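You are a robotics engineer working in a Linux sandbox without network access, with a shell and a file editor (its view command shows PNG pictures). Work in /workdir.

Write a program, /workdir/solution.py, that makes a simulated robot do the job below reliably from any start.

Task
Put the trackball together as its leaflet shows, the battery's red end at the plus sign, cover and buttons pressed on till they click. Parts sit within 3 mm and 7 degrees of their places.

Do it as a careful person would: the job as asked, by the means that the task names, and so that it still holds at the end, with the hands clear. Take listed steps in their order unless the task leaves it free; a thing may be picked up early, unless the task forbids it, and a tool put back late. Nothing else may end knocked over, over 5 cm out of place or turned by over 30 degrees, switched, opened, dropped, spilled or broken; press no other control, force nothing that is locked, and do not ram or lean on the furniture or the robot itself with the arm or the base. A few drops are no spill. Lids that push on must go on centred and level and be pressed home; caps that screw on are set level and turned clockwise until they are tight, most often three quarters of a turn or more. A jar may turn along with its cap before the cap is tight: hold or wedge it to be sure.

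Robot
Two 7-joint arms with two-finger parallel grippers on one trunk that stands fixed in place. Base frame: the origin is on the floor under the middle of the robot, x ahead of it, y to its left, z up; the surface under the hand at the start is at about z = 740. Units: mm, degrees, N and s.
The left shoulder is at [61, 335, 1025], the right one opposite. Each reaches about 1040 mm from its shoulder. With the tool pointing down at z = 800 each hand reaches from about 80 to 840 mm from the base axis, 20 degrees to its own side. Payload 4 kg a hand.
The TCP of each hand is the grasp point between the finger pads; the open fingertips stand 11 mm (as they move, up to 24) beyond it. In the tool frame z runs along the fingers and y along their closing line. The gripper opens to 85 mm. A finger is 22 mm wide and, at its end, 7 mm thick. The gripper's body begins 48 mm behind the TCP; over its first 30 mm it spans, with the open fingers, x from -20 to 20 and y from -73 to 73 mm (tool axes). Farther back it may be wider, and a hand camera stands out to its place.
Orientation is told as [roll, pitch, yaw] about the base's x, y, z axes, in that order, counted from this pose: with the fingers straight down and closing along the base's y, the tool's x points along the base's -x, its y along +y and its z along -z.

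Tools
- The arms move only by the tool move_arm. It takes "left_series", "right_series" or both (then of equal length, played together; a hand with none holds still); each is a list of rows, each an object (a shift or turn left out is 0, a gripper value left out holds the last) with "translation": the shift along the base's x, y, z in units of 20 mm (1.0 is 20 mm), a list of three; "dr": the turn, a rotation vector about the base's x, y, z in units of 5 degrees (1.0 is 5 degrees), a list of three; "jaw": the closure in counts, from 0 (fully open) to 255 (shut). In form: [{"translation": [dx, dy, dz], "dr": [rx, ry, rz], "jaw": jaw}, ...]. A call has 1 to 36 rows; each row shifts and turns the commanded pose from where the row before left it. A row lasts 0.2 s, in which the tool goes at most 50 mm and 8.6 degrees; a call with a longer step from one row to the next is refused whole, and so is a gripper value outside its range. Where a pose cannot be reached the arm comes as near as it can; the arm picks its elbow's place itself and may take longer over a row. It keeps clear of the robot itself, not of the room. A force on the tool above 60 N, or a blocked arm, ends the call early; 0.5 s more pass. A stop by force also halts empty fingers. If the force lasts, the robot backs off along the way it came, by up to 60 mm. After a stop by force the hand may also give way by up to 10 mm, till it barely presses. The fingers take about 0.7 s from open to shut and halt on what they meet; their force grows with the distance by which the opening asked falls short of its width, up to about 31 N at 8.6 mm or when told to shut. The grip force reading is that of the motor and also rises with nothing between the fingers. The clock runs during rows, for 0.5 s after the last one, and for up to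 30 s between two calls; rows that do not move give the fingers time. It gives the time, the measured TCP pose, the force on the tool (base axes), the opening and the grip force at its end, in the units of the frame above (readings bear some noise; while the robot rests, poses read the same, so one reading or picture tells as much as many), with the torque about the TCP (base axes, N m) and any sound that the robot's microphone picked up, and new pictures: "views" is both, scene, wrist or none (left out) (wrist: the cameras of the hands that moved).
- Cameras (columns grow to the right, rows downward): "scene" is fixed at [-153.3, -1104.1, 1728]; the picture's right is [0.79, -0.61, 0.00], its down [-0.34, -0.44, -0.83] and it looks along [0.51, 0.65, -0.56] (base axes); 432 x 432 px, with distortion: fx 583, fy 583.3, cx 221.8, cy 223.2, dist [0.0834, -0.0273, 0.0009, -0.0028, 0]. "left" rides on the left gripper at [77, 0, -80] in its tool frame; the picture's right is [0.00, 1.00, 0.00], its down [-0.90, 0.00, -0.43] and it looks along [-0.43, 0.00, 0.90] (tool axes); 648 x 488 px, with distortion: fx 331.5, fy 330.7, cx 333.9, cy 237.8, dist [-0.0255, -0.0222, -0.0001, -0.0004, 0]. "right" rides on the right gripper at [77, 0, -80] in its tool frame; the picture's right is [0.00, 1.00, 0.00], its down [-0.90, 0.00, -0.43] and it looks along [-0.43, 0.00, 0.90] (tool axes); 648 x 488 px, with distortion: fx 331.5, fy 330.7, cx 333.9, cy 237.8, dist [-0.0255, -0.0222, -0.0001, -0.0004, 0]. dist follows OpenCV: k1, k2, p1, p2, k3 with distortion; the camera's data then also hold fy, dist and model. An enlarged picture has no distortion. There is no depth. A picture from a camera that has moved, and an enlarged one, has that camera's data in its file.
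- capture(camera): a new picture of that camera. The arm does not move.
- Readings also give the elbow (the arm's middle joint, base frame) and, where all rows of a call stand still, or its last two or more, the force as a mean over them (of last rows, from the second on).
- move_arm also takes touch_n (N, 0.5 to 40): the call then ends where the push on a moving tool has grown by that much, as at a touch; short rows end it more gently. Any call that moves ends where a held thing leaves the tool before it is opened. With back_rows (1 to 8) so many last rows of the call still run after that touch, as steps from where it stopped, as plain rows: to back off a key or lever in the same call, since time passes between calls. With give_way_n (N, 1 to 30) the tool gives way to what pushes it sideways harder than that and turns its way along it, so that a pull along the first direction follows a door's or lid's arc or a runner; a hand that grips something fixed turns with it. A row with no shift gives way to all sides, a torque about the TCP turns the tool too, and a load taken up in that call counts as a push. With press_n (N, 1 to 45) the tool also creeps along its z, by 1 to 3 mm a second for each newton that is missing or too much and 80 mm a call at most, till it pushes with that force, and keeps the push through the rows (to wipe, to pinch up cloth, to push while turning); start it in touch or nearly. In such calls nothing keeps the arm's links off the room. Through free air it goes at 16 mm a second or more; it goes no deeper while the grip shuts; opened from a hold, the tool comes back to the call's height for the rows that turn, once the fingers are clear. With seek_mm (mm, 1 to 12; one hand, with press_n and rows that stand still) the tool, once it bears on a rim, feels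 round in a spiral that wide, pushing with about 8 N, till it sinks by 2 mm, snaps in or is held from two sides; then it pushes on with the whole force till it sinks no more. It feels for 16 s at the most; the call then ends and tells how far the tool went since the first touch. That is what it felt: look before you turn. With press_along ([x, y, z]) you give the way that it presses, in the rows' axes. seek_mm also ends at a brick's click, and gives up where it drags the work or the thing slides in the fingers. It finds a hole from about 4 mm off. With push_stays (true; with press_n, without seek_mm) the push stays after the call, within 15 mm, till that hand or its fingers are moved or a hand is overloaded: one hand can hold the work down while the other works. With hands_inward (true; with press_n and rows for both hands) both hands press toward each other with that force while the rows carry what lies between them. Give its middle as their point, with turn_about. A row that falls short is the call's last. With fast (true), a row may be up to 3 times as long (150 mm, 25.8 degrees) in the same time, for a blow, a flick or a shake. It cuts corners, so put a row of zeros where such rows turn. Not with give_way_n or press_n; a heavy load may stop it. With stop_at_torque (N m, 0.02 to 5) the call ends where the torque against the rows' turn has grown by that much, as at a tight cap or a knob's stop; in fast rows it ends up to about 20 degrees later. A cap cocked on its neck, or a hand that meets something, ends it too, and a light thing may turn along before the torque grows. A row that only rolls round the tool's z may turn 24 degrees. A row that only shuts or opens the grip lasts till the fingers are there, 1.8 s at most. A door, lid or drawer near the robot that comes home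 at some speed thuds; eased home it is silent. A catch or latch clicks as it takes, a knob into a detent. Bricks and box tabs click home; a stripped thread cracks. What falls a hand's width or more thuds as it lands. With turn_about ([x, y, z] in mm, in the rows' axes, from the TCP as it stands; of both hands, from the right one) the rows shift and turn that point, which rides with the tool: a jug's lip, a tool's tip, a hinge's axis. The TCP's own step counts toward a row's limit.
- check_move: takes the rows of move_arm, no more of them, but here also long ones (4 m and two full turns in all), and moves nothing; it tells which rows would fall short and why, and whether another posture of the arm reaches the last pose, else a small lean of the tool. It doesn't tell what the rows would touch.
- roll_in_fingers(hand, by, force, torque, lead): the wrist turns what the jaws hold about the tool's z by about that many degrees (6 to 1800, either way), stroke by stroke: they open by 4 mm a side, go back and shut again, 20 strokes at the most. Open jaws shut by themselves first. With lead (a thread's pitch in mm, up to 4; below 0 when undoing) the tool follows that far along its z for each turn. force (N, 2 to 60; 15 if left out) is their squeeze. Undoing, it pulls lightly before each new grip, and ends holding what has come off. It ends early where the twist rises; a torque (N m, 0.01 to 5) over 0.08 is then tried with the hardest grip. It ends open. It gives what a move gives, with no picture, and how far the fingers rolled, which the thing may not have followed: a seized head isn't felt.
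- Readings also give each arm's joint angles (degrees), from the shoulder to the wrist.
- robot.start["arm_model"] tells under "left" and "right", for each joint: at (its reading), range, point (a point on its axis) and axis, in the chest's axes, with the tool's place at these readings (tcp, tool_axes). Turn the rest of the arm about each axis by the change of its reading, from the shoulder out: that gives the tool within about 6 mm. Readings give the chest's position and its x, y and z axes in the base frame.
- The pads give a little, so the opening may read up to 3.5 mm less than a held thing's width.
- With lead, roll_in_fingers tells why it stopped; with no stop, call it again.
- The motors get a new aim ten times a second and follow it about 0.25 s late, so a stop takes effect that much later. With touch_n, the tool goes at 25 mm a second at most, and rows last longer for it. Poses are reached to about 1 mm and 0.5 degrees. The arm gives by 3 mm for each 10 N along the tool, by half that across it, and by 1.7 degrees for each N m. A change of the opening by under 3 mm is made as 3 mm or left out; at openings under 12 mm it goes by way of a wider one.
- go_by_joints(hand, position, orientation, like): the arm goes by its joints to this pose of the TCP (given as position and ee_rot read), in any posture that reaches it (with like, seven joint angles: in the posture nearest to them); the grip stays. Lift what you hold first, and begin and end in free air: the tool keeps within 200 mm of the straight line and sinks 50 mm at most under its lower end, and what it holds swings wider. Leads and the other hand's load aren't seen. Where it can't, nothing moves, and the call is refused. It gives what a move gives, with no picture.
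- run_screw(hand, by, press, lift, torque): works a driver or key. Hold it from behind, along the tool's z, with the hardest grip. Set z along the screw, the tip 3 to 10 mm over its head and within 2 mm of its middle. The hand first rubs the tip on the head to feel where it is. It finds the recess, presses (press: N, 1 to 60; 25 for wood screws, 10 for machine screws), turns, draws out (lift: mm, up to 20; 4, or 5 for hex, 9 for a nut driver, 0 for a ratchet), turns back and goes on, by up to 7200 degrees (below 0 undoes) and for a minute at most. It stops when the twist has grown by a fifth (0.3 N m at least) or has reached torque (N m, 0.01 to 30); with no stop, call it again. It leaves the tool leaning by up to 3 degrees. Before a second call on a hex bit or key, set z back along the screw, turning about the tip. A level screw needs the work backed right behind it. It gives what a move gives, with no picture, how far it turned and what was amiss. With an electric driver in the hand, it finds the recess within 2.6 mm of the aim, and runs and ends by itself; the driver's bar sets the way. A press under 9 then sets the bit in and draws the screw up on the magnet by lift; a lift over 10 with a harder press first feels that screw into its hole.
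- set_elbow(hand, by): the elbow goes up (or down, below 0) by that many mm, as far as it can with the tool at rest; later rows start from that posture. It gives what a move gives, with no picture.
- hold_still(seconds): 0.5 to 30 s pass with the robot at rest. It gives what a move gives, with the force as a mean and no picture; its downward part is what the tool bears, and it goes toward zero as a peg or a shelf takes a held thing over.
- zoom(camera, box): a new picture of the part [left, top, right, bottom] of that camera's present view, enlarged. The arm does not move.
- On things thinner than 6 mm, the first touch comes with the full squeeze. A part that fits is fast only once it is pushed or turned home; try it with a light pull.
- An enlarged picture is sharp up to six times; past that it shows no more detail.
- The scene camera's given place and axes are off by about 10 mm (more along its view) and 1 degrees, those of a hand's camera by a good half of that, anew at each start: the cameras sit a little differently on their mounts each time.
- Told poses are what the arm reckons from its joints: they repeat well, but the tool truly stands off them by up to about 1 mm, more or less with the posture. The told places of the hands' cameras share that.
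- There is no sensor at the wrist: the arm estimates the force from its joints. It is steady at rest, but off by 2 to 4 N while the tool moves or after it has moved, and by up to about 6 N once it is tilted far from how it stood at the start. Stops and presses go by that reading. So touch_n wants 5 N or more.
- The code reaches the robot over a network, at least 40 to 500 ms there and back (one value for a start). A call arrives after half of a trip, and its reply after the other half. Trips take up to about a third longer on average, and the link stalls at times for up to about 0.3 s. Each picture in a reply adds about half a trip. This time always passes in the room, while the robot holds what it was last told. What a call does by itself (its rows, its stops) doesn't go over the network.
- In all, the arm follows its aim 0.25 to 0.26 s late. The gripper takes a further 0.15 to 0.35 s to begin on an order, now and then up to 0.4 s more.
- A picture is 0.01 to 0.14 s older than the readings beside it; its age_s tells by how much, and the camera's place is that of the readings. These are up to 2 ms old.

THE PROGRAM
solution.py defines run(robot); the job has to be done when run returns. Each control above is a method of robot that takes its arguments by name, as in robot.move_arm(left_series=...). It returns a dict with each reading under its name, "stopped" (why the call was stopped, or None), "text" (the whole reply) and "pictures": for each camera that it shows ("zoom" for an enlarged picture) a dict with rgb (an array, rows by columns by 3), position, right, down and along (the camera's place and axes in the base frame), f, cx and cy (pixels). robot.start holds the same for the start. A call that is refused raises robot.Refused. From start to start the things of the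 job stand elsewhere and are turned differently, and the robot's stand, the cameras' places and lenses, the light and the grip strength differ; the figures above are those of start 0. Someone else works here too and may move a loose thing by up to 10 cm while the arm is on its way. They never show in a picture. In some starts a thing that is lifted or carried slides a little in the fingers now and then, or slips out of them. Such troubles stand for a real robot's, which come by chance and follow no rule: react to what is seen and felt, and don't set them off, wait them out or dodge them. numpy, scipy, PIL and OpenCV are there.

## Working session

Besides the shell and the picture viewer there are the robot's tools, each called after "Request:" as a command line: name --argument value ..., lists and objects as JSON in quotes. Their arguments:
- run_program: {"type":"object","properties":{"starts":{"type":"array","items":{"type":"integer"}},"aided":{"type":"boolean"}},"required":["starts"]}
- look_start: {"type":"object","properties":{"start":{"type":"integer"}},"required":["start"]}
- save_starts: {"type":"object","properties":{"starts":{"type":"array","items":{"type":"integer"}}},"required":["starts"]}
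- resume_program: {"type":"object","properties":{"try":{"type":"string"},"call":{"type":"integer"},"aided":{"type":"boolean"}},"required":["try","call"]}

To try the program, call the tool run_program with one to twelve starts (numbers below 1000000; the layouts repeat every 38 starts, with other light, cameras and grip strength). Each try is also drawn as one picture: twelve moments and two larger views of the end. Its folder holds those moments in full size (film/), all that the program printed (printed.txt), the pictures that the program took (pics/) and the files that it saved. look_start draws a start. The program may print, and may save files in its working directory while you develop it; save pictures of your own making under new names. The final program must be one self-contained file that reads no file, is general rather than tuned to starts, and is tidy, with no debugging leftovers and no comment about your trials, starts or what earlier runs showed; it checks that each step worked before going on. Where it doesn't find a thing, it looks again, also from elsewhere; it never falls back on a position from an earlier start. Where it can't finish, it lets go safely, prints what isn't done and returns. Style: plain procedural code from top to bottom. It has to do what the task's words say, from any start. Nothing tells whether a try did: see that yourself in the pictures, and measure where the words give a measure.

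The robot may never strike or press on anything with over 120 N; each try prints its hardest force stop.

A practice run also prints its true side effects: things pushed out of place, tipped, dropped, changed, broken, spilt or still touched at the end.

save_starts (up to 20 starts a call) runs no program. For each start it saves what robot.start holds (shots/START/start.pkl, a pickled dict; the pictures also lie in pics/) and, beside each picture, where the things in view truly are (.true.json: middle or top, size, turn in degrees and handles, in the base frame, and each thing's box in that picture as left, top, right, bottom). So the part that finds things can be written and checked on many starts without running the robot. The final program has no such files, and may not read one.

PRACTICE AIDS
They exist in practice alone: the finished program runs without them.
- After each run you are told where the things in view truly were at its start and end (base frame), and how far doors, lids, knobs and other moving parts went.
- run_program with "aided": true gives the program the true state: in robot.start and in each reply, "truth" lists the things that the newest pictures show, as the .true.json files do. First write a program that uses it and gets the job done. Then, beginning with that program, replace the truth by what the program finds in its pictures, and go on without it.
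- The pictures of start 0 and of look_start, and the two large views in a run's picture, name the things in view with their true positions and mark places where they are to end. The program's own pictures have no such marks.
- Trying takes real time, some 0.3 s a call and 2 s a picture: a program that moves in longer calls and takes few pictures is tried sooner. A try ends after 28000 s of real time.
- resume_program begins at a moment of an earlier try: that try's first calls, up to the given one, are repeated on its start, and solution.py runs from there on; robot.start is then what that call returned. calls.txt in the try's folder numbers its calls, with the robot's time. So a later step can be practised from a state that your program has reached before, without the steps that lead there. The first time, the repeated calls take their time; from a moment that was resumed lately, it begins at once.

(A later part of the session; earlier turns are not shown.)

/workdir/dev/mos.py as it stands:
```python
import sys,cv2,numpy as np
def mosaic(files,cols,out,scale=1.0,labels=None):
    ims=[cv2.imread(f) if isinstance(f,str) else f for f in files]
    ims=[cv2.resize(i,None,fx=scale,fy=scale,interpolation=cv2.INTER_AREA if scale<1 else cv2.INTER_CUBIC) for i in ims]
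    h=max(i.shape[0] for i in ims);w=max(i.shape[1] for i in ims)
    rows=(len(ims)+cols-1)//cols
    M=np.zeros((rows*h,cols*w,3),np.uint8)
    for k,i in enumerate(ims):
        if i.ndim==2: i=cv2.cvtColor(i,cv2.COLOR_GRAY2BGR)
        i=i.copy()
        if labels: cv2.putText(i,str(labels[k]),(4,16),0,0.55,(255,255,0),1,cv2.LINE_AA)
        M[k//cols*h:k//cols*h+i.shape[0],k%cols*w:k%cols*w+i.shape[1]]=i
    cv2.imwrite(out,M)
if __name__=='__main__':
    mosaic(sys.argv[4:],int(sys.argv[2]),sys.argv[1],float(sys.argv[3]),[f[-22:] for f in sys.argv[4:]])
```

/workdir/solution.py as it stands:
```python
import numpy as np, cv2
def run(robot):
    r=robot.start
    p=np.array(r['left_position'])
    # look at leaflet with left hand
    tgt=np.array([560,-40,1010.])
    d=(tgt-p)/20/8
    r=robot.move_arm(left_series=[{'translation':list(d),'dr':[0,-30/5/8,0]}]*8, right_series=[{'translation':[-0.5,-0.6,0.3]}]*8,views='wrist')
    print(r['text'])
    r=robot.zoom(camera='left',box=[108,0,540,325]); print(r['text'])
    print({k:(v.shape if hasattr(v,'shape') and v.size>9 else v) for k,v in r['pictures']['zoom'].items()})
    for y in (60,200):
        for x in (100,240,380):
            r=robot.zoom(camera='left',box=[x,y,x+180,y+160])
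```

View /tmp/m.png

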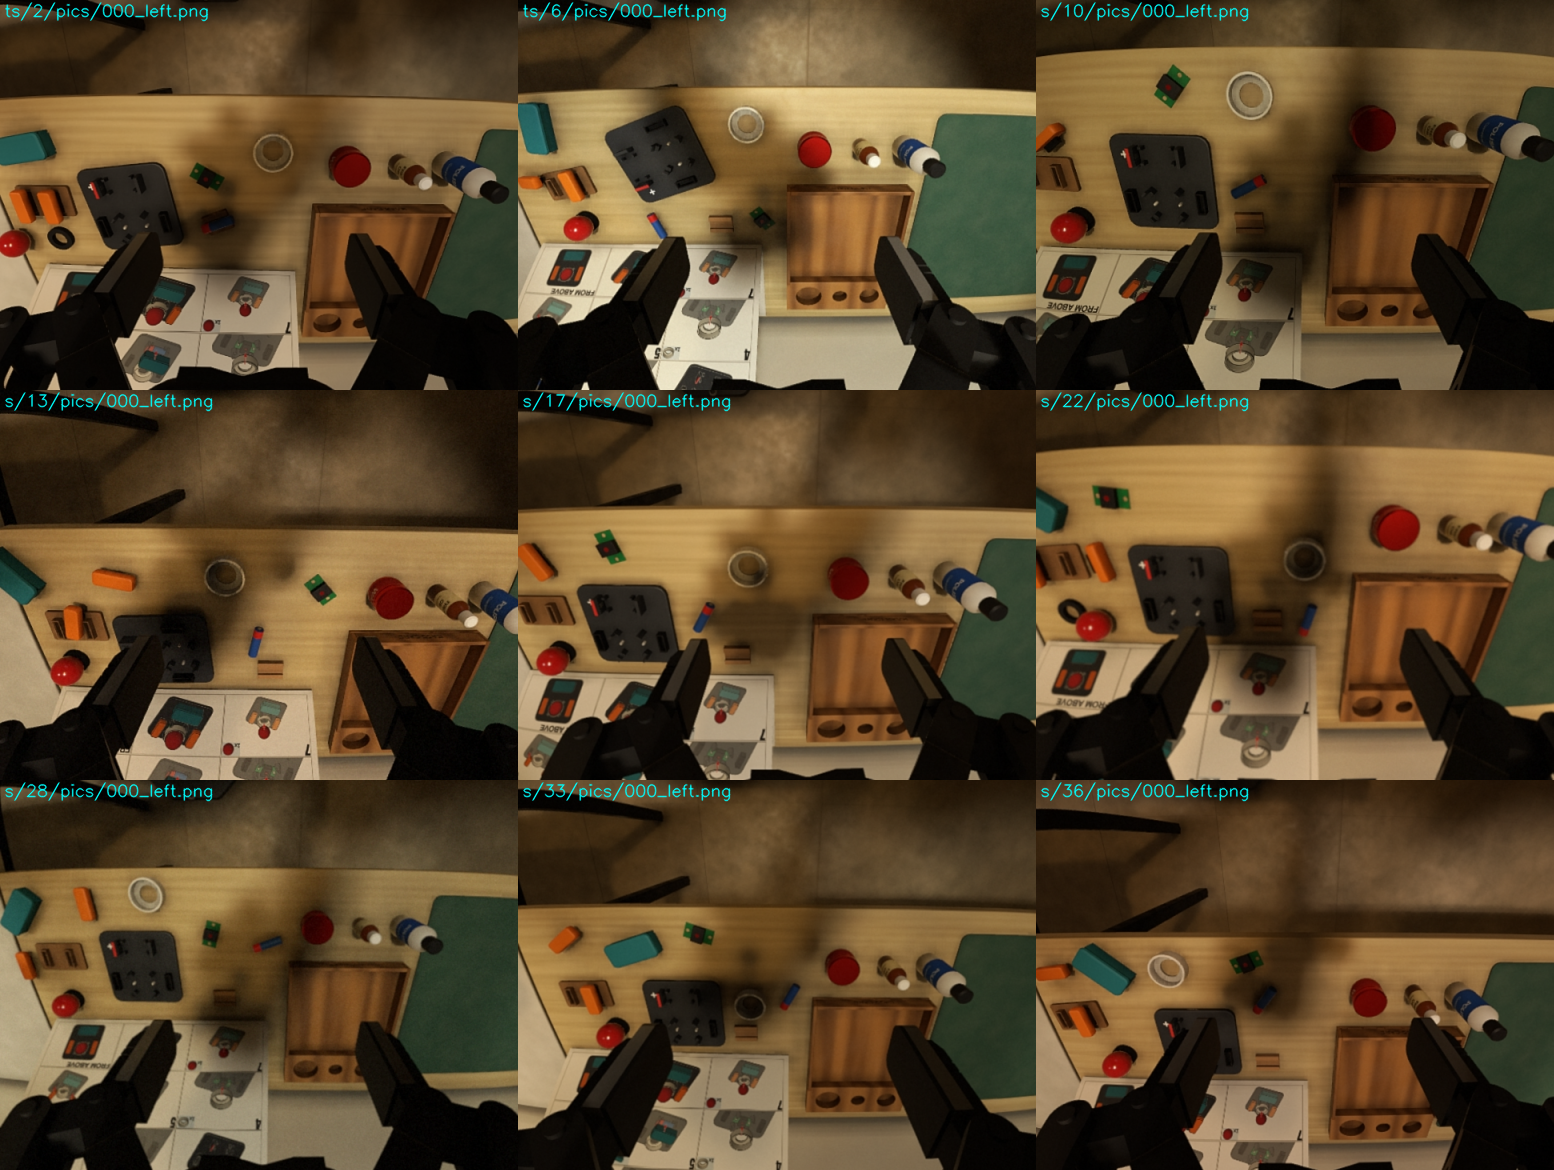

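Request:
run_program --starts '[1]' --aided true

```text
start 1: the program ran to its end; ended at 9 s after 8 calls; force stops 0; side effects: none; picture: runs/004_start1/film.png
truly, at the start (base frame, mm): trackball base middle [535.0, -55.0, 754.0], turned -83.0 degrees; sensor board middle [636.0, 158.0, 745.0], turned -83.0 degrees; blue battery middle [632.0, 75.0, 751.0], turned -111.0 degrees; bearing cup middle [555.0, 136.0, 748.0], turned 15.0 degrees; trackball ball middle [630.0, -231.0, 762.0], turned -30.0 degrees; palm cover middle [467.0, -200.0, 752.0], turned -19.0 degrees; click button middle [555.0, -166.0, 758.0], turned -92.0 degrees; click button middle [554.0, -210.0, 758.0], turned -92.0 degrees; green damper box middle [496.0, -385.0, 758.0], turned -93.0 degrees; card cradle middle [632.0, 75.0, 744.0], turned -111.0 degrees; button holder middle [555.0, -188.0, 747.0], turned -92.0 degrees; ball stand middle [631.0, -185.0, 744.0], turned -90.0 degrees; wax tin middle [501.0, 255.0, 758.0], turned -90.0 degrees; red spring box middle [401.0, -385.0, 758.0], turned -85.0 degrees; orange stabiliser box middle [486.0, -495.0, 758.0], turned -87.0 degrees; trackball leaflet middle [782.0, -40.0, 873.0], turned -90.0 degrees
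truly, at the end (base frame, mm): trackball base middle [535.0, -55.0, 754.0], turned -83.0 degrees; sensor board middle [636.0, 158.0, 745.0], turned -83.0 degrees; blue battery middle [632.0, 75.0, 751.0], turned -111.0 degrees; bearing cup middle [555.0, 136.0, 748.0], turned 15.0 degrees; trackball ball middle [630.0, -231.0, 762.0], turned -30.0 degrees; palm cover middle [467.0, -200.0, 752.0], turned -19.0 degrees; click button middle [555.0, -166.0, 758.0], turned -92.0 degrees; click button middle [554.0, -210.0, 758.0], turned -92.0 degrees; green damper box middle [496.0, -385.0, 758.0], turned -93.0 degrees; red spring box middle [401.0, -385.0, 758.0], turned -85.0 degrees; trackball leaflet middle [782.0, -40.0, 873.0], turned -90.0 degrees; orange stabiliser box middle [486.0, -495.0, 758.0], turned -87.0 degrees; card cradle middle [632.0, 75.0, 744.0], turned -111.0 degrees; purple cable box middle [391.0, -495.0, 758.0], turned -96.0 degrees; button holder middle [555.0, -188.0, 747.0], turned -92.0 degrees; ball stand middle [631.0, -185.0, 744.0], turned -90.0 degrees
clock: 3.1
left_position: [559.3, -38.9, 1009.0]
left_ee_rot: [-0.2, -29.9, 0.3]
left_ft_force: [1.0, 0.7, -1.1]
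left_wrist_torque: [0.03, -0.1, 0.13]
left_grip_width: 85.3
left_grip_force: 0.1
left_joint angles: [35.3, 31.7, -19.1, 80.1, 40.3, 55.7, 110.5]
left_elbow: [242.0, 208.0, 1383.9]
right_position: [474.4, -388.5, 1029.8]
right_ee_rot: [0.0, -0.1, 0.0]
right_ft_force: [-0.6, 1.1, 1.1]
right_wrist_torque: [-0.17, -0.14, 0.0]
right_grip_width: 85.3
right_grip_force: 0.1
right_joint angles: [-51.6, 31.3, -69.9, 89.0, 29.6, 80.6, 159.5]
right_elbow: [185.0, -503.1, 1387.0]
left joints allow a turn about the tool's z of: [70.0, -350.0]
right joints allow a turn about the tool's z of: [360.0, -50.0]
chest position: [-0.0, -0.0, 1024.9]
chest axes: [[1.0, 0.0, 0.0], [0.0, 1.0, 0.0], [0.0, 0.0, 1.0]]
1.42 times; it has an f, cx and cy of its own
{'position': array([ 452. ,  -39. , 1038.8]), 'right': array([-0.0047,  1.    , -0.0041]), 'down': array([0.567 , 0.006 , 0.8237]), 'along': array([ 0.8237,  0.0015, -0.567 ]), 'f': 471.8, 'cx': 339.5, 'cy': 359.4, 'age_s': 0.035, 'rgb': (488, 648, 3)}
```

```bash
cd /workdir; ls runs/004_start1 runs/004_start1/pics; cat runs/004_start1/calls.txt; python3 -c "
import cv2,glob,sys
sys.path.insert(0,'dev')
from mos import mosaic
fs=sorted(glob.glob('runs/004_start1/pics/*.png'))
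print(fs)
ims=[cv2.rotate(cv2.imread(f),cv2.ROTATE_180) for f in fs if 'zoom' in f or '001_left' in f]
mosaic(ims[:2],2,'/tmp/m.png')
"
```

```text
runs/004_start1:
calls.txt
film
film.png
pics
printed.txt
solution.py

runs/004_start1/pics:
000_left.json
000_left.png
000_right.json
000_right.png
000_scene.json
000_scene.png
001_left.json
001_left.png
001_right.json
001_right.png
002_zoom.json
002_zoom.png
003_zoom.json
003_zoom.png
004_zoom.json
004_zoom.png
006_zoom.json
006_zoom.png
007_zoom.json
007_zoom.png
008_zoom.json
008_zoom.png
009_zoom.json
009_zoom.png
1 3.1 s move_arm
2 4.0 s zoom
3 4.7 s zoom
4 5.4 s zoom
5 6.2 s zoom
6 7.0 s zoom
7 7.6 s zoom
8 8.2 s zoom
['runs/004_start1/pics/000_left.png', 'runs/004_start1/pics/000_right.png', 'runs/004_start1/pics/000_scene.png', 'runs/004_start1/pics/001_left.png', 'runs/004_start1/pics/001_right.png', 'runs/004_start1/pics/002_zoom.png', 'runs/004_start1/pics/003_zoom.png', 'runs/004_start1/pics/004_zoom.png', 'runs/004_start1/pics/006_zoom.png', 'runs/004_start1/pics/007_zoom.png', 'runs/004_start1/pics/008_zoom.png', 'runs/004_start1/pics/009_zoom.png']
```

View /tmp/m.png

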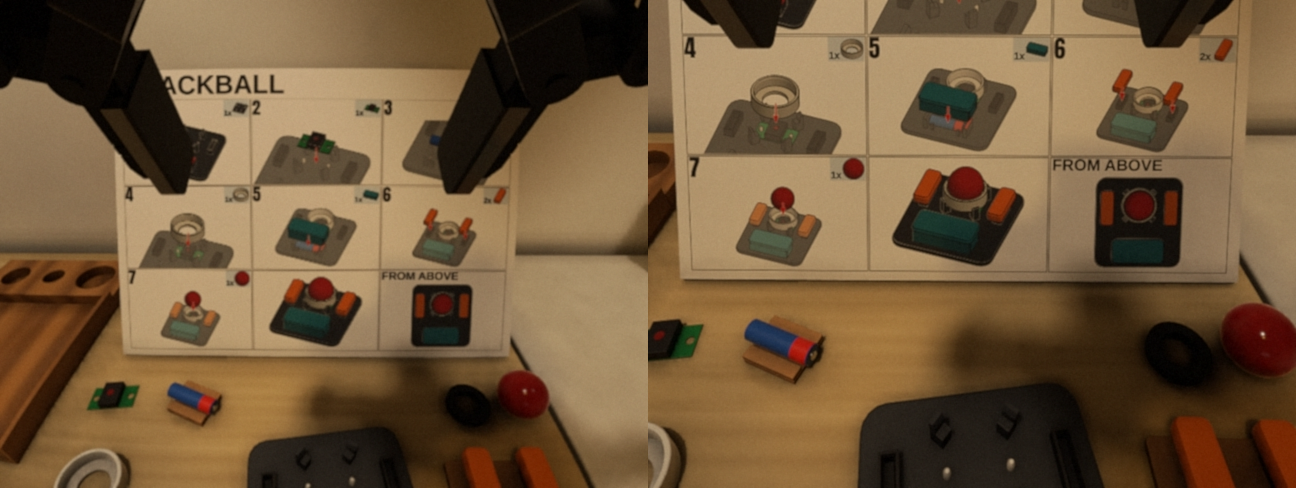

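```bash
cd /workdir; cat > dev/lib0.py <<'E'
import numpy as np, cv2, math, json, pickle
from scipy.spatial.transform import Rotation as Rot
R0=np.diag([-1.,1.,-1.])
S={}
def upd(r):
    for k,v in r.items():
        if k!='pictures': S[k]=v
    return r
def pos(h): return np.array(S[h+'_position'],float)
def ori(h): return Rot.from_euler('xyz',S[h+'_ee_rot'],degrees=True)
def E(roll=0,pitch=0,yaw=0): return Rot.from_euler('xyz',[roll,pitch,yaw],degrees=True)
def go(robot,h,p,R=None,jaw=None,speed=40,**kw):
    d=np.array(p,float)-pos(h)
    rv=np.zeros(3) if R is None else (R*ori(h).inv()).as_rotvec(degrees=True)
    n=max(1,int(np.ceil(max(np.linalg.norm(d)/speed,np.linalg.norm(rv)/8))))
    row={'translation':list(d/n/20),'dr':list(rv/n/5)}
    if jaw is not None: row['jaw']=jaw
    return upd(robot.move_arm(**{h+'_series':[row]*n},**kw))
def proj(pic,P):
    P=np.atleast_2d(P)-pic['position']
    x=P@pic['right']/(P@pic['along']); y=P@pic['down']/(P@pic['along'])
    if 'dist' in pic:
        k1,k2,p1,p2,k3=pic['dist']; r2=x*x+y*y; g=1+k1*r2+k2*r2**2+k3*r2**3
        x,y=x*g+2*p1*x*y+p2*(r2+2*x*x), y*g+p1*(r2+2*y*y)+2*p2*x*y
    return np.stack([pic['f']*x+pic['cx'],pic.get('fy',pic['f'])*y+pic['cy']],-1)
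def zoom_at(robot,h,pic,P,half):
    u,v=proj(pic,P)[0]
    w=half; hh=half*488/648
    u=min(max(u,w),648-w); v=min(max(v,hh),488-hh)
    return robot.zoom(camera=h,box=[int(u-w),int(v-hh),int(u+w),int(v+hh)])
def cam_to(robot,h,target,dist,yaw=0,pitch=25.5,**kw):
    """put the camera so it looks at target; pitch 25.5 is straight down"""
    R=E(0,pitch,yaw); T=R.as_matrix()@R0
    along=T@np.array([-0.43,0,0.903])
    p=np.array(target)-along*dist-T@np.array([77,0,-80.])
    return go(robot,h,p,R,**kw)
E
cat > dev/e1.py <<'E'
def run(robot):
    upd(robot.start)
    go(robot,'right',[450,-450,1050])
    r=go(robot,'left',[560,-40,1010],E(0,-30,0),views='wrist')
    def zz(cx,cy): robot.zoom(camera='left',box=[648-cx-68,488-cy-50,648-cx+68,488-cy+50])
    for c in [(317,143),(187,226),(315,226),(446,226),(187,310),(315,310),(444,310)]: zz(*c)
    r=go(robot,'left',[560,80,1010],E(0,-30,0),views='wrist')
    zz(324,143)
    r=go(robot,'left',[560,-160,1010],E(0,-30,0),views='wrist')
    zz(324,143)
    go(robot,'left',[560,-55,1010],E(0,0,0))
    r=cam_to(robot,'left',[535,-55,750],190,views='wrist')
    pic=r['pictures']['left']
    zoom_at(robot,'left',pic,[535,-55,750],190)
    r=cam_to(robot,'left',[535,-55,750],190,pitch=0,views='wrist')
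    r=cam_to(robot,'left',[535,-55,750],190,pitch=-20,views='wrist')
    zoom_at(robot,'left',r['pictures']['left'],[535,-55,750],160)
    r=cam_to(robot,'left',[535,-55,750],190,pitch=-20,yaw=45,views='wrist')
    zoom_at(robot,'left',r['pictures']['left'],[535,-55,750],160)
    print(r['text'],r['truth'])
E
cat dev/lib0.py dev/e1.py > solution.py
```

```text
(no output)
```

Request:
run_program --starts '[1]' --aided true

```text
start 1: the program ran to its end; ended at 29 s after 21 calls; force stops 0; side effects: none; picture: runs/005_start1/film.png
truly, at the start (base frame, mm): trackball base middle [535.0, -55.0, 754.0], turned -83.0 degrees; sensor board middle [636.0, 158.0, 745.0], turned -83.0 degrees; blue battery middle [632.0, 75.0, 751.0], turned -111.0 degrees; bearing cup middle [555.0, 136.0, 748.0], turned 15.0 degrees; trackball ball middle [630.0, -231.0, 762.0], turned -30.0 degrees; palm cover middle [467.0, -200.0, 752.0], turned -19.0 degrees; click button middle [555.0, -166.0, 758.0], turned -92.0 degrees; click button middle [554.0, -210.0, 758.0], turned -92.0 degrees; green damper box middle [496.0, -385.0, 758.0], turned -93.0 degrees; card cradle middle [632.0, 75.0, 744.0], turned -111.0 degrees; button holder middle [555.0, -188.0, 747.0], turned -92.0 degrees; ball stand middle [631.0, -185.0, 744.0], turned -90.0 degrees; wax tin middle [501.0, 255.0, 758.0], turned -90.0 degrees; red spring box middle [401.0, -385.0, 758.0], turned -85.0 degrees; orange stabiliser box middle [486.0, -495.0, 758.0], turned -87.0 degrees; trackball leaflet middle [782.0, -40.0, 873.0], turned -90.0 degrees
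truly, at the end (base frame, mm): trackball base middle [535.0, -55.0, 754.0], turned -83.0 degrees; sensor board middle [636.0, 158.0, 745.0], turned -83.0 degrees; blue battery middle [632.0, 75.0, 751.0], turned -111.0 degrees; bearing cup middle [555.0, 136.0, 748.0], turned 15.0 degrees; trackball ball middle [630.0, -231.0, 762.0], turned -30.0 degrees; palm cover middle [467.0, -200.0, 752.0], turned -19.0 degrees; click button middle [555.0, -166.0, 758.0], turned -92.0 degrees; click button middle [554.0, -210.0, 758.0], turned -92.0 degrees; button holder middle [555.0, -188.0, 747.0], turned -92.0 degrees; ball stand middle [631.0, -185.0, 744.0], turned -90.0 degrees; card cradle middle [632.0, 75.0, 744.0], turned -111.0 degrees; trackball leaflet middle [782.0, -40.0, 873.0], turned -90.0 degrees; orange stabiliser box middle [486.0, -495.0, 758.0], turned -87.0 degrees; purple cable box middle [391.0, -495.0, 758.0], turned -96.0 degrees; green damper box middle [496.0, -385.0, 758.0], turned -93.0 degrees; red spring box middle [401.0, -385.0, 758.0], turned -85.0 degrees
: [145.9, -531.0, 1384.1]
left joints allow a turn about the tool's z of: [120.0, -290.0]
chest position: [-0.0, -0.0, 1024.9]
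chest axes: [[1.0, 0.0, 0.0], [0.0, 1.0, 0.0], [0.0, 0.0, 1.0]] [{'name': 'trackball base', 'centre': [535.0, -55.0, 754.0], 'size': [128.0, 136.0, 29.0], 'yaw': -83.0, 'tilt': 0, 'foot_top_z': [740.0, 769.0]}, {'name': 'sensor board', 'centre': [636.0, 158.0, 745.0], 'size': [44.0, 24.0, 10.0], 'yaw': -83.0, 'tilt': 0, 'foot_top_z': [740.0, 750.0]}, {'name': 'blue battery', 'centre': [632.0, 75.0, 751.0], 'size': [50.0, 14.0, 14.0], 'yaw': -111.0, 'tilt': 0, 'foot_top_z': [744.0, 758.0]}, {'name': 'bearing cup', 'centre': [555.0, 136.0, 748.0], 'size': [52.0, 52.0, 16.0], 'yaw': 15.0, 'tilt': 0, 'foot_top_z': [740.0, 756.0]}, {'name': 'trackball ball', 'centre': [630.0, -231.0, 762.0], 'size': [44.0, 44.0, 44.0], 'yaw': -30.0, 'tilt': 0, 'foot_top_z': [740.0, 784.0]}, {'name': 'palm cover', 'centre': [467.0, -200.0, 752.0], 'size': [78.0, 38.0, 24.0], 'yaw': -19.0, 'tilt': 0, 'foot_top_z': [740.0, 764.0]}, {'name': 'click button', 'centre': [555.0, -166.0, 758.0], 'size': [20.0, 52.0, 22.0], 'yaw': -92.0, 'tilt': 0, 'foot_top_z': [747.0, 769.0]}, {'name': 'click button', 'centre': [554.0, -210.0, 758.0], 'size': [20.0, 52.0, 22.0], 'yaw': -92.0, 'tilt': 0, 'foot_top_z': [747.0, 769.0]}, {'name': 'button holder', 'centre': [555.0, -188.0, 747.0], 'size': [85.0, 50.0, 15.0], 'yaw': -92.0, 'tilt': 0, 'foot_top_z': [740.0, 755.0]}, {'name': 'ball stand', 'centre': [631.0, -185.0, 744.0], 'size': [40.0, 40.0, 8.0], 'yaw': -90.0, 'tilt': 0, 'foot_top_z': [740.0, 748.0]}, {'name': 'card cradle', 'centre': [632.0, 75.0, 744.0], 'size': [40.0, 32.0, 8.0], 'yaw': -111.0, 'tilt': 0, 'foot_top_z': [740.0, 748.0]}, {'name': 'trackball leaflet', 'centre': [782.0, -40.0, 873.0], 'size': [420.0, 193.0, 265.0], 'yaw': -90.0, 'tilt': 0, 'foot_top_z': [740.0, 1005.0]}, {'name': 'orange stabiliser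 box', 'centre': [486.0, -495.0, 758.0], 'size': [90.0, 45.0, 36.0], 'yaw': -87.0, 'tilt': 0, 'foot_top_z': [740.0, 776.0]}, {'name': 'purple cable box', 'centre': [391.0, -495.0, 758.0], 'size': [90.0, 45.0, 36.0], 'yaw': -96.0, 'tilt': 0, 'foot_top_z': [740.0, 776.0]}, {'name': 'green damper box', 'centre': [496.0, -385.0, 758.0], 'size': [55.0, 45.0, 36.0], 'yaw': -93.0, 'tilt': 0, 'foot_top_z': [740.0, 776.0]}, {'name': 'red spring box', 'centre': [401.0, -385.0, 758.0], 'size': [55.0, 45.0, 36.0], 'yaw': -85.0, 'tilt': 0, 'foot_top_z': [740.0, 776.0]}]
```

```bash
cd /workdir; python3 -c "
import cv2,glob,sys
sys.path.insert(0,'dev')
from mos import mosaic
fs=sorted(glob.glob('runs/005_start1/pics/*zoom.png'))
print(fs)
ims=[cv2.rotate(cv2.imread(f),cv2.ROTATE_180) for f in fs]
mosaic([ims[i] for i in (7,0,8,1,2,3,4,5,6)],3,'/tmp/m.png',0.9)
g=lambda i:(255*(i/255.)**0.55).astype('uint8')
mosaic([g(i) for i in ims[9:]],2,'/tmp/m2.png',1.2)
"
```

```text
['runs/005_start1/pics/003_zoom.png', 'runs/005_start1/pics/004_zoom.png', 'runs/005_start1/pics/006_zoom.png', 'runs/005_start1/pics/007_zoom.png', 'runs/005_start1/pics/008_zoom.png', 'runs/005_start1/pics/009_zoom.png', 'runs/005_start1/pics/010_zoom.png', 'runs/005_start1/pics/013_zoom.png', 'runs/005_start1/pics/015_zoom.png', 'runs/005_start1/pics/019_zoom.png', 'runs/005_start1/pics/023_zoom.png', 'runs/005_start1/pics/025_zoom.png']
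```

View /tmp/m.png

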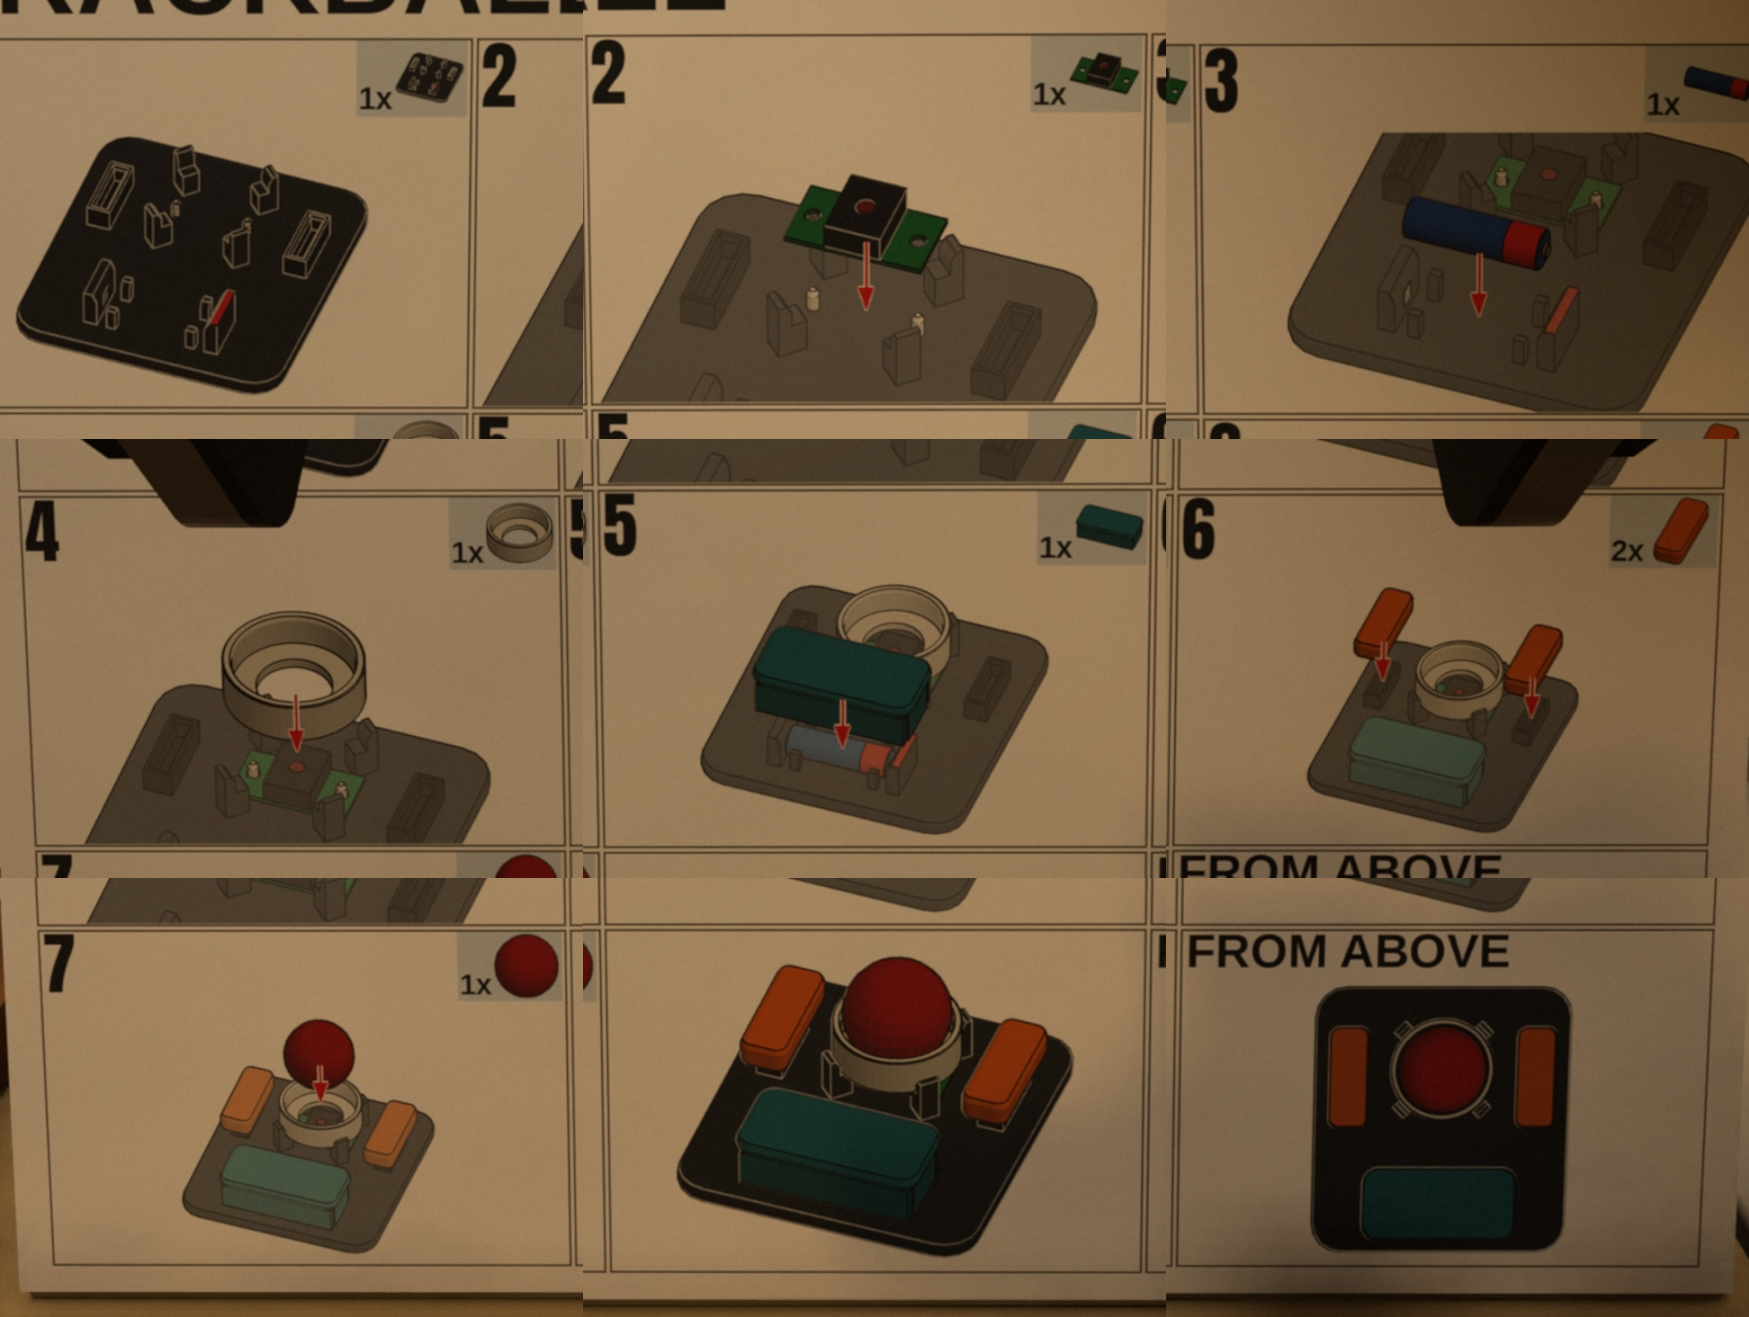

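View /tmp/m2.png

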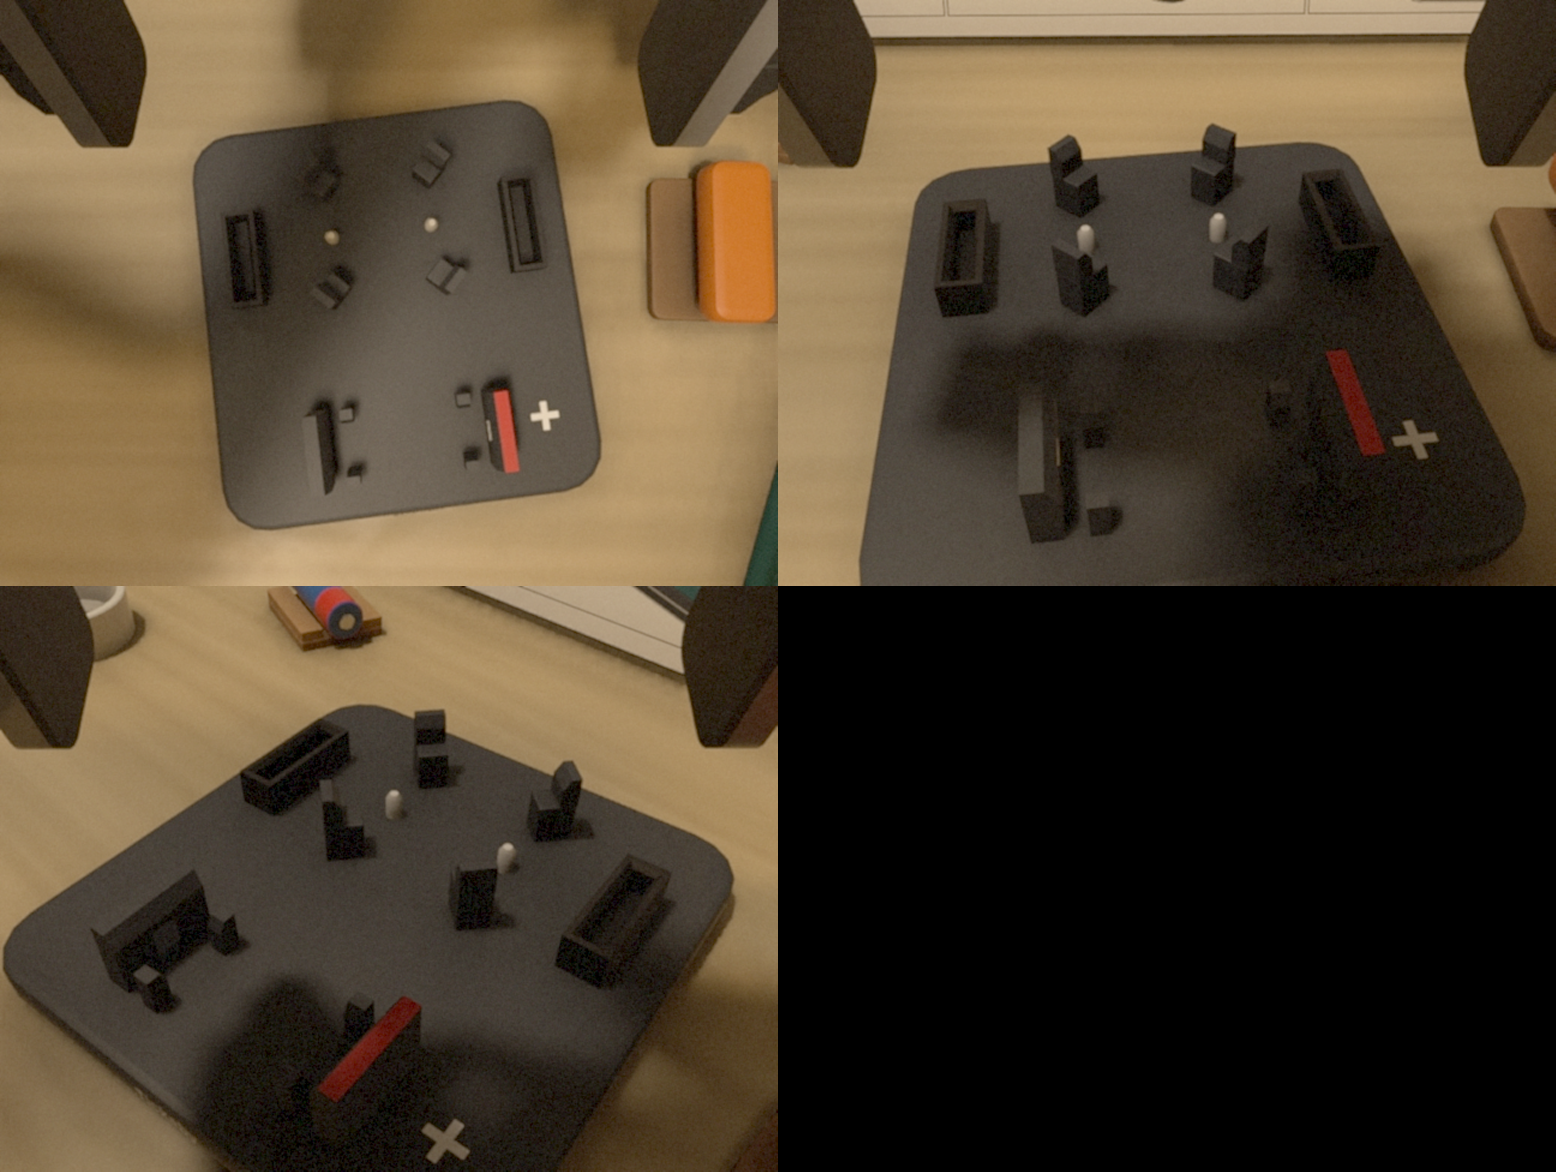

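```bash
cd /workdir; cat > dev/e2.py <<'E'
def run(robot):
    upd(robot.start)
    go(robot,'right',[450,-450,1050])
    def look(h,P,half,d=170,views=((25.5,0),(-25,0),(-25,50))):
        for pitch,yaw in views:
            r=cam_to(robot,h,P,d,pitch=pitch,yaw=yaw,views='wrist')
            zoom_at(robot,h,r['pictures'][h],P,half)
    go(robot,'left',[500,200,950])
    look('left',[517,216,748],80)
    look('left',[508,123,745],70)
    look('left',[632,205,747],70,views=((25.5,0),(-25,-40)))
    look('left',[691,200,744],70,views=((25.5,0),(-25,-40)))
    go(robot,'left',[450,450,1050],E())
    go(robot,'right',[500,-200,950])
    look('right',[514,-162,752],110)
    look('right',[567,-49,750],80,views=((25.5,0),(-25,0),(-25,39),(-25,-50)))
    go(robot,'right',[500,-200,950],E())
    look('right',[601,-143,750],80,views=((25.5,0),(-25,20)))
    look('right',[610,-90,750],130,views=((25.5,0),(-25,20)))
    look('right',[689,-53,760],80,views=((0,0),(-25,20)))
E
cat dev/lib0.py dev/e2.py > solution.py
```

```text
(no output)
```

Request:
run_program --starts '[10]'

```text
start 10: the program ran to its end; ended at 93 s after 51 calls; force stops 0; side effects: none; picture: runs/006_start10/film.png
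truly, at the start (base frame, mm): trackball base middle [630.0, 95.0, 754.0], turned -92.0 degrees; sensor board middle [508.0, 123.0, 745.0], turned 138.0 degrees; blue battery middle [632.0, 205.0, 747.0], turned 119.0 degrees; bearing cup middle [517.0, 216.0, 748.0], turned -17.0 degrees; trackball ball middle [689.0, -53.0, 766.0], turned -73.0 degrees; palm cover middle [514.0, -162.0, 752.0], turned -125.0 degrees; click button middle [567.0, -49.0, 750.0], turned 39.0 degrees; click button middle [601.0, -143.0, 750.0], turned 20.0 degrees; wax tin middle [551.0, 355.0, 758.0], turned -90.0 degrees; oil bottle middle [551.0, 428.0, 778.0], turned -90.0 degrees; card cradle middle [691.0, 200.0, 744.0], turned -90.0 degrees; polish bottle middle [551.0, 495.0, 793.0], turned -90.0 degrees; green damper box middle [546.0, -285.0, 758.0], turned -93.0 degrees; red spring box middle [451.0, -285.0, 758.0], turned -85.0 degrees; care box middle [751.0, 415.0, 755.0], turned -90.0 degrees; yellow switch box middle [356.0, -285.0, 758.0], turned -98.0 degrees
truly, at the end (base frame, mm): trackball base middle [630.0, 95.0, 754.0], turned -92.0 degrees; sensor board middle [508.0, 123.0, 745.0], turned 138.0 degrees; blue battery middle [632.0, 205.0, 747.0], turned 119.0 degrees; bearing cup middle [517.0, 216.0, 748.0], turned -17.0 degrees; trackball ball middle [689.0, -53.0, 766.0], turned -73.0 degrees; palm cover middle [514.0, -162.0, 752.0], turned -125.0 degrees; click button middle [567.0, -49.0, 750.0], turned 39.0 degrees; click button middle [601.0, -143.0, 750.0], turned 20.0 degrees; ball stand middle [689.0, -53.0, 744.0], turned -73.0 degrees; button holder middle [616.0, -77.0, 747.0], turned -93.0 degrees; trackball leaflet middle [838.0, 65.0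, 873.0], turned -90.0 degrees; green damper box middle [546.0, -285.0, 758.0], turned -93.0 degrees; card cradle middle [691.0, 200.0, 744.0], turned -90.0 degrees; polish bottle middle [551.0, 495.0, 793.0], turned -90.0 degrees; oil bottle middle [551.0, 428.0, 778.0], turned -90.0 degrees; red spring box middle [451.0, -285.0, 758.0], turned -85.0 degrees
truly, parts that move: brown carton left wall turns from 90 (shut) to 0 (open) degrees: 2 at the start, 2 to 2 on the way, 2 at the end; brown carton left top flap turns from 90 (shut) to 0 (open) degrees: 0 at the start, 0 to 0 on the way, 0 at the end
```

```bash
cd /workdir; python3 -c "
import cv2,glob,sys
sys.path.insert(0,'dev')
from mos import mosaic
fs=sorted(glob.glob('runs/006_start10/pics/*zoom.png'))
print(len(fs))
ims=[cv2.rotate(cv2.imread(f),cv2.ROTATE_180) for f in fs]
g=lambda i:(255*(i/255.)**0.65).astype('uint8')
mosaic([g(i) for i in ims[:12]],4,'/tmp/m.png',0.66)
mosaic([g(i) for i in ims[12:]],4,'/tmp/m2.png',0.66)
"
```

```text
23
```

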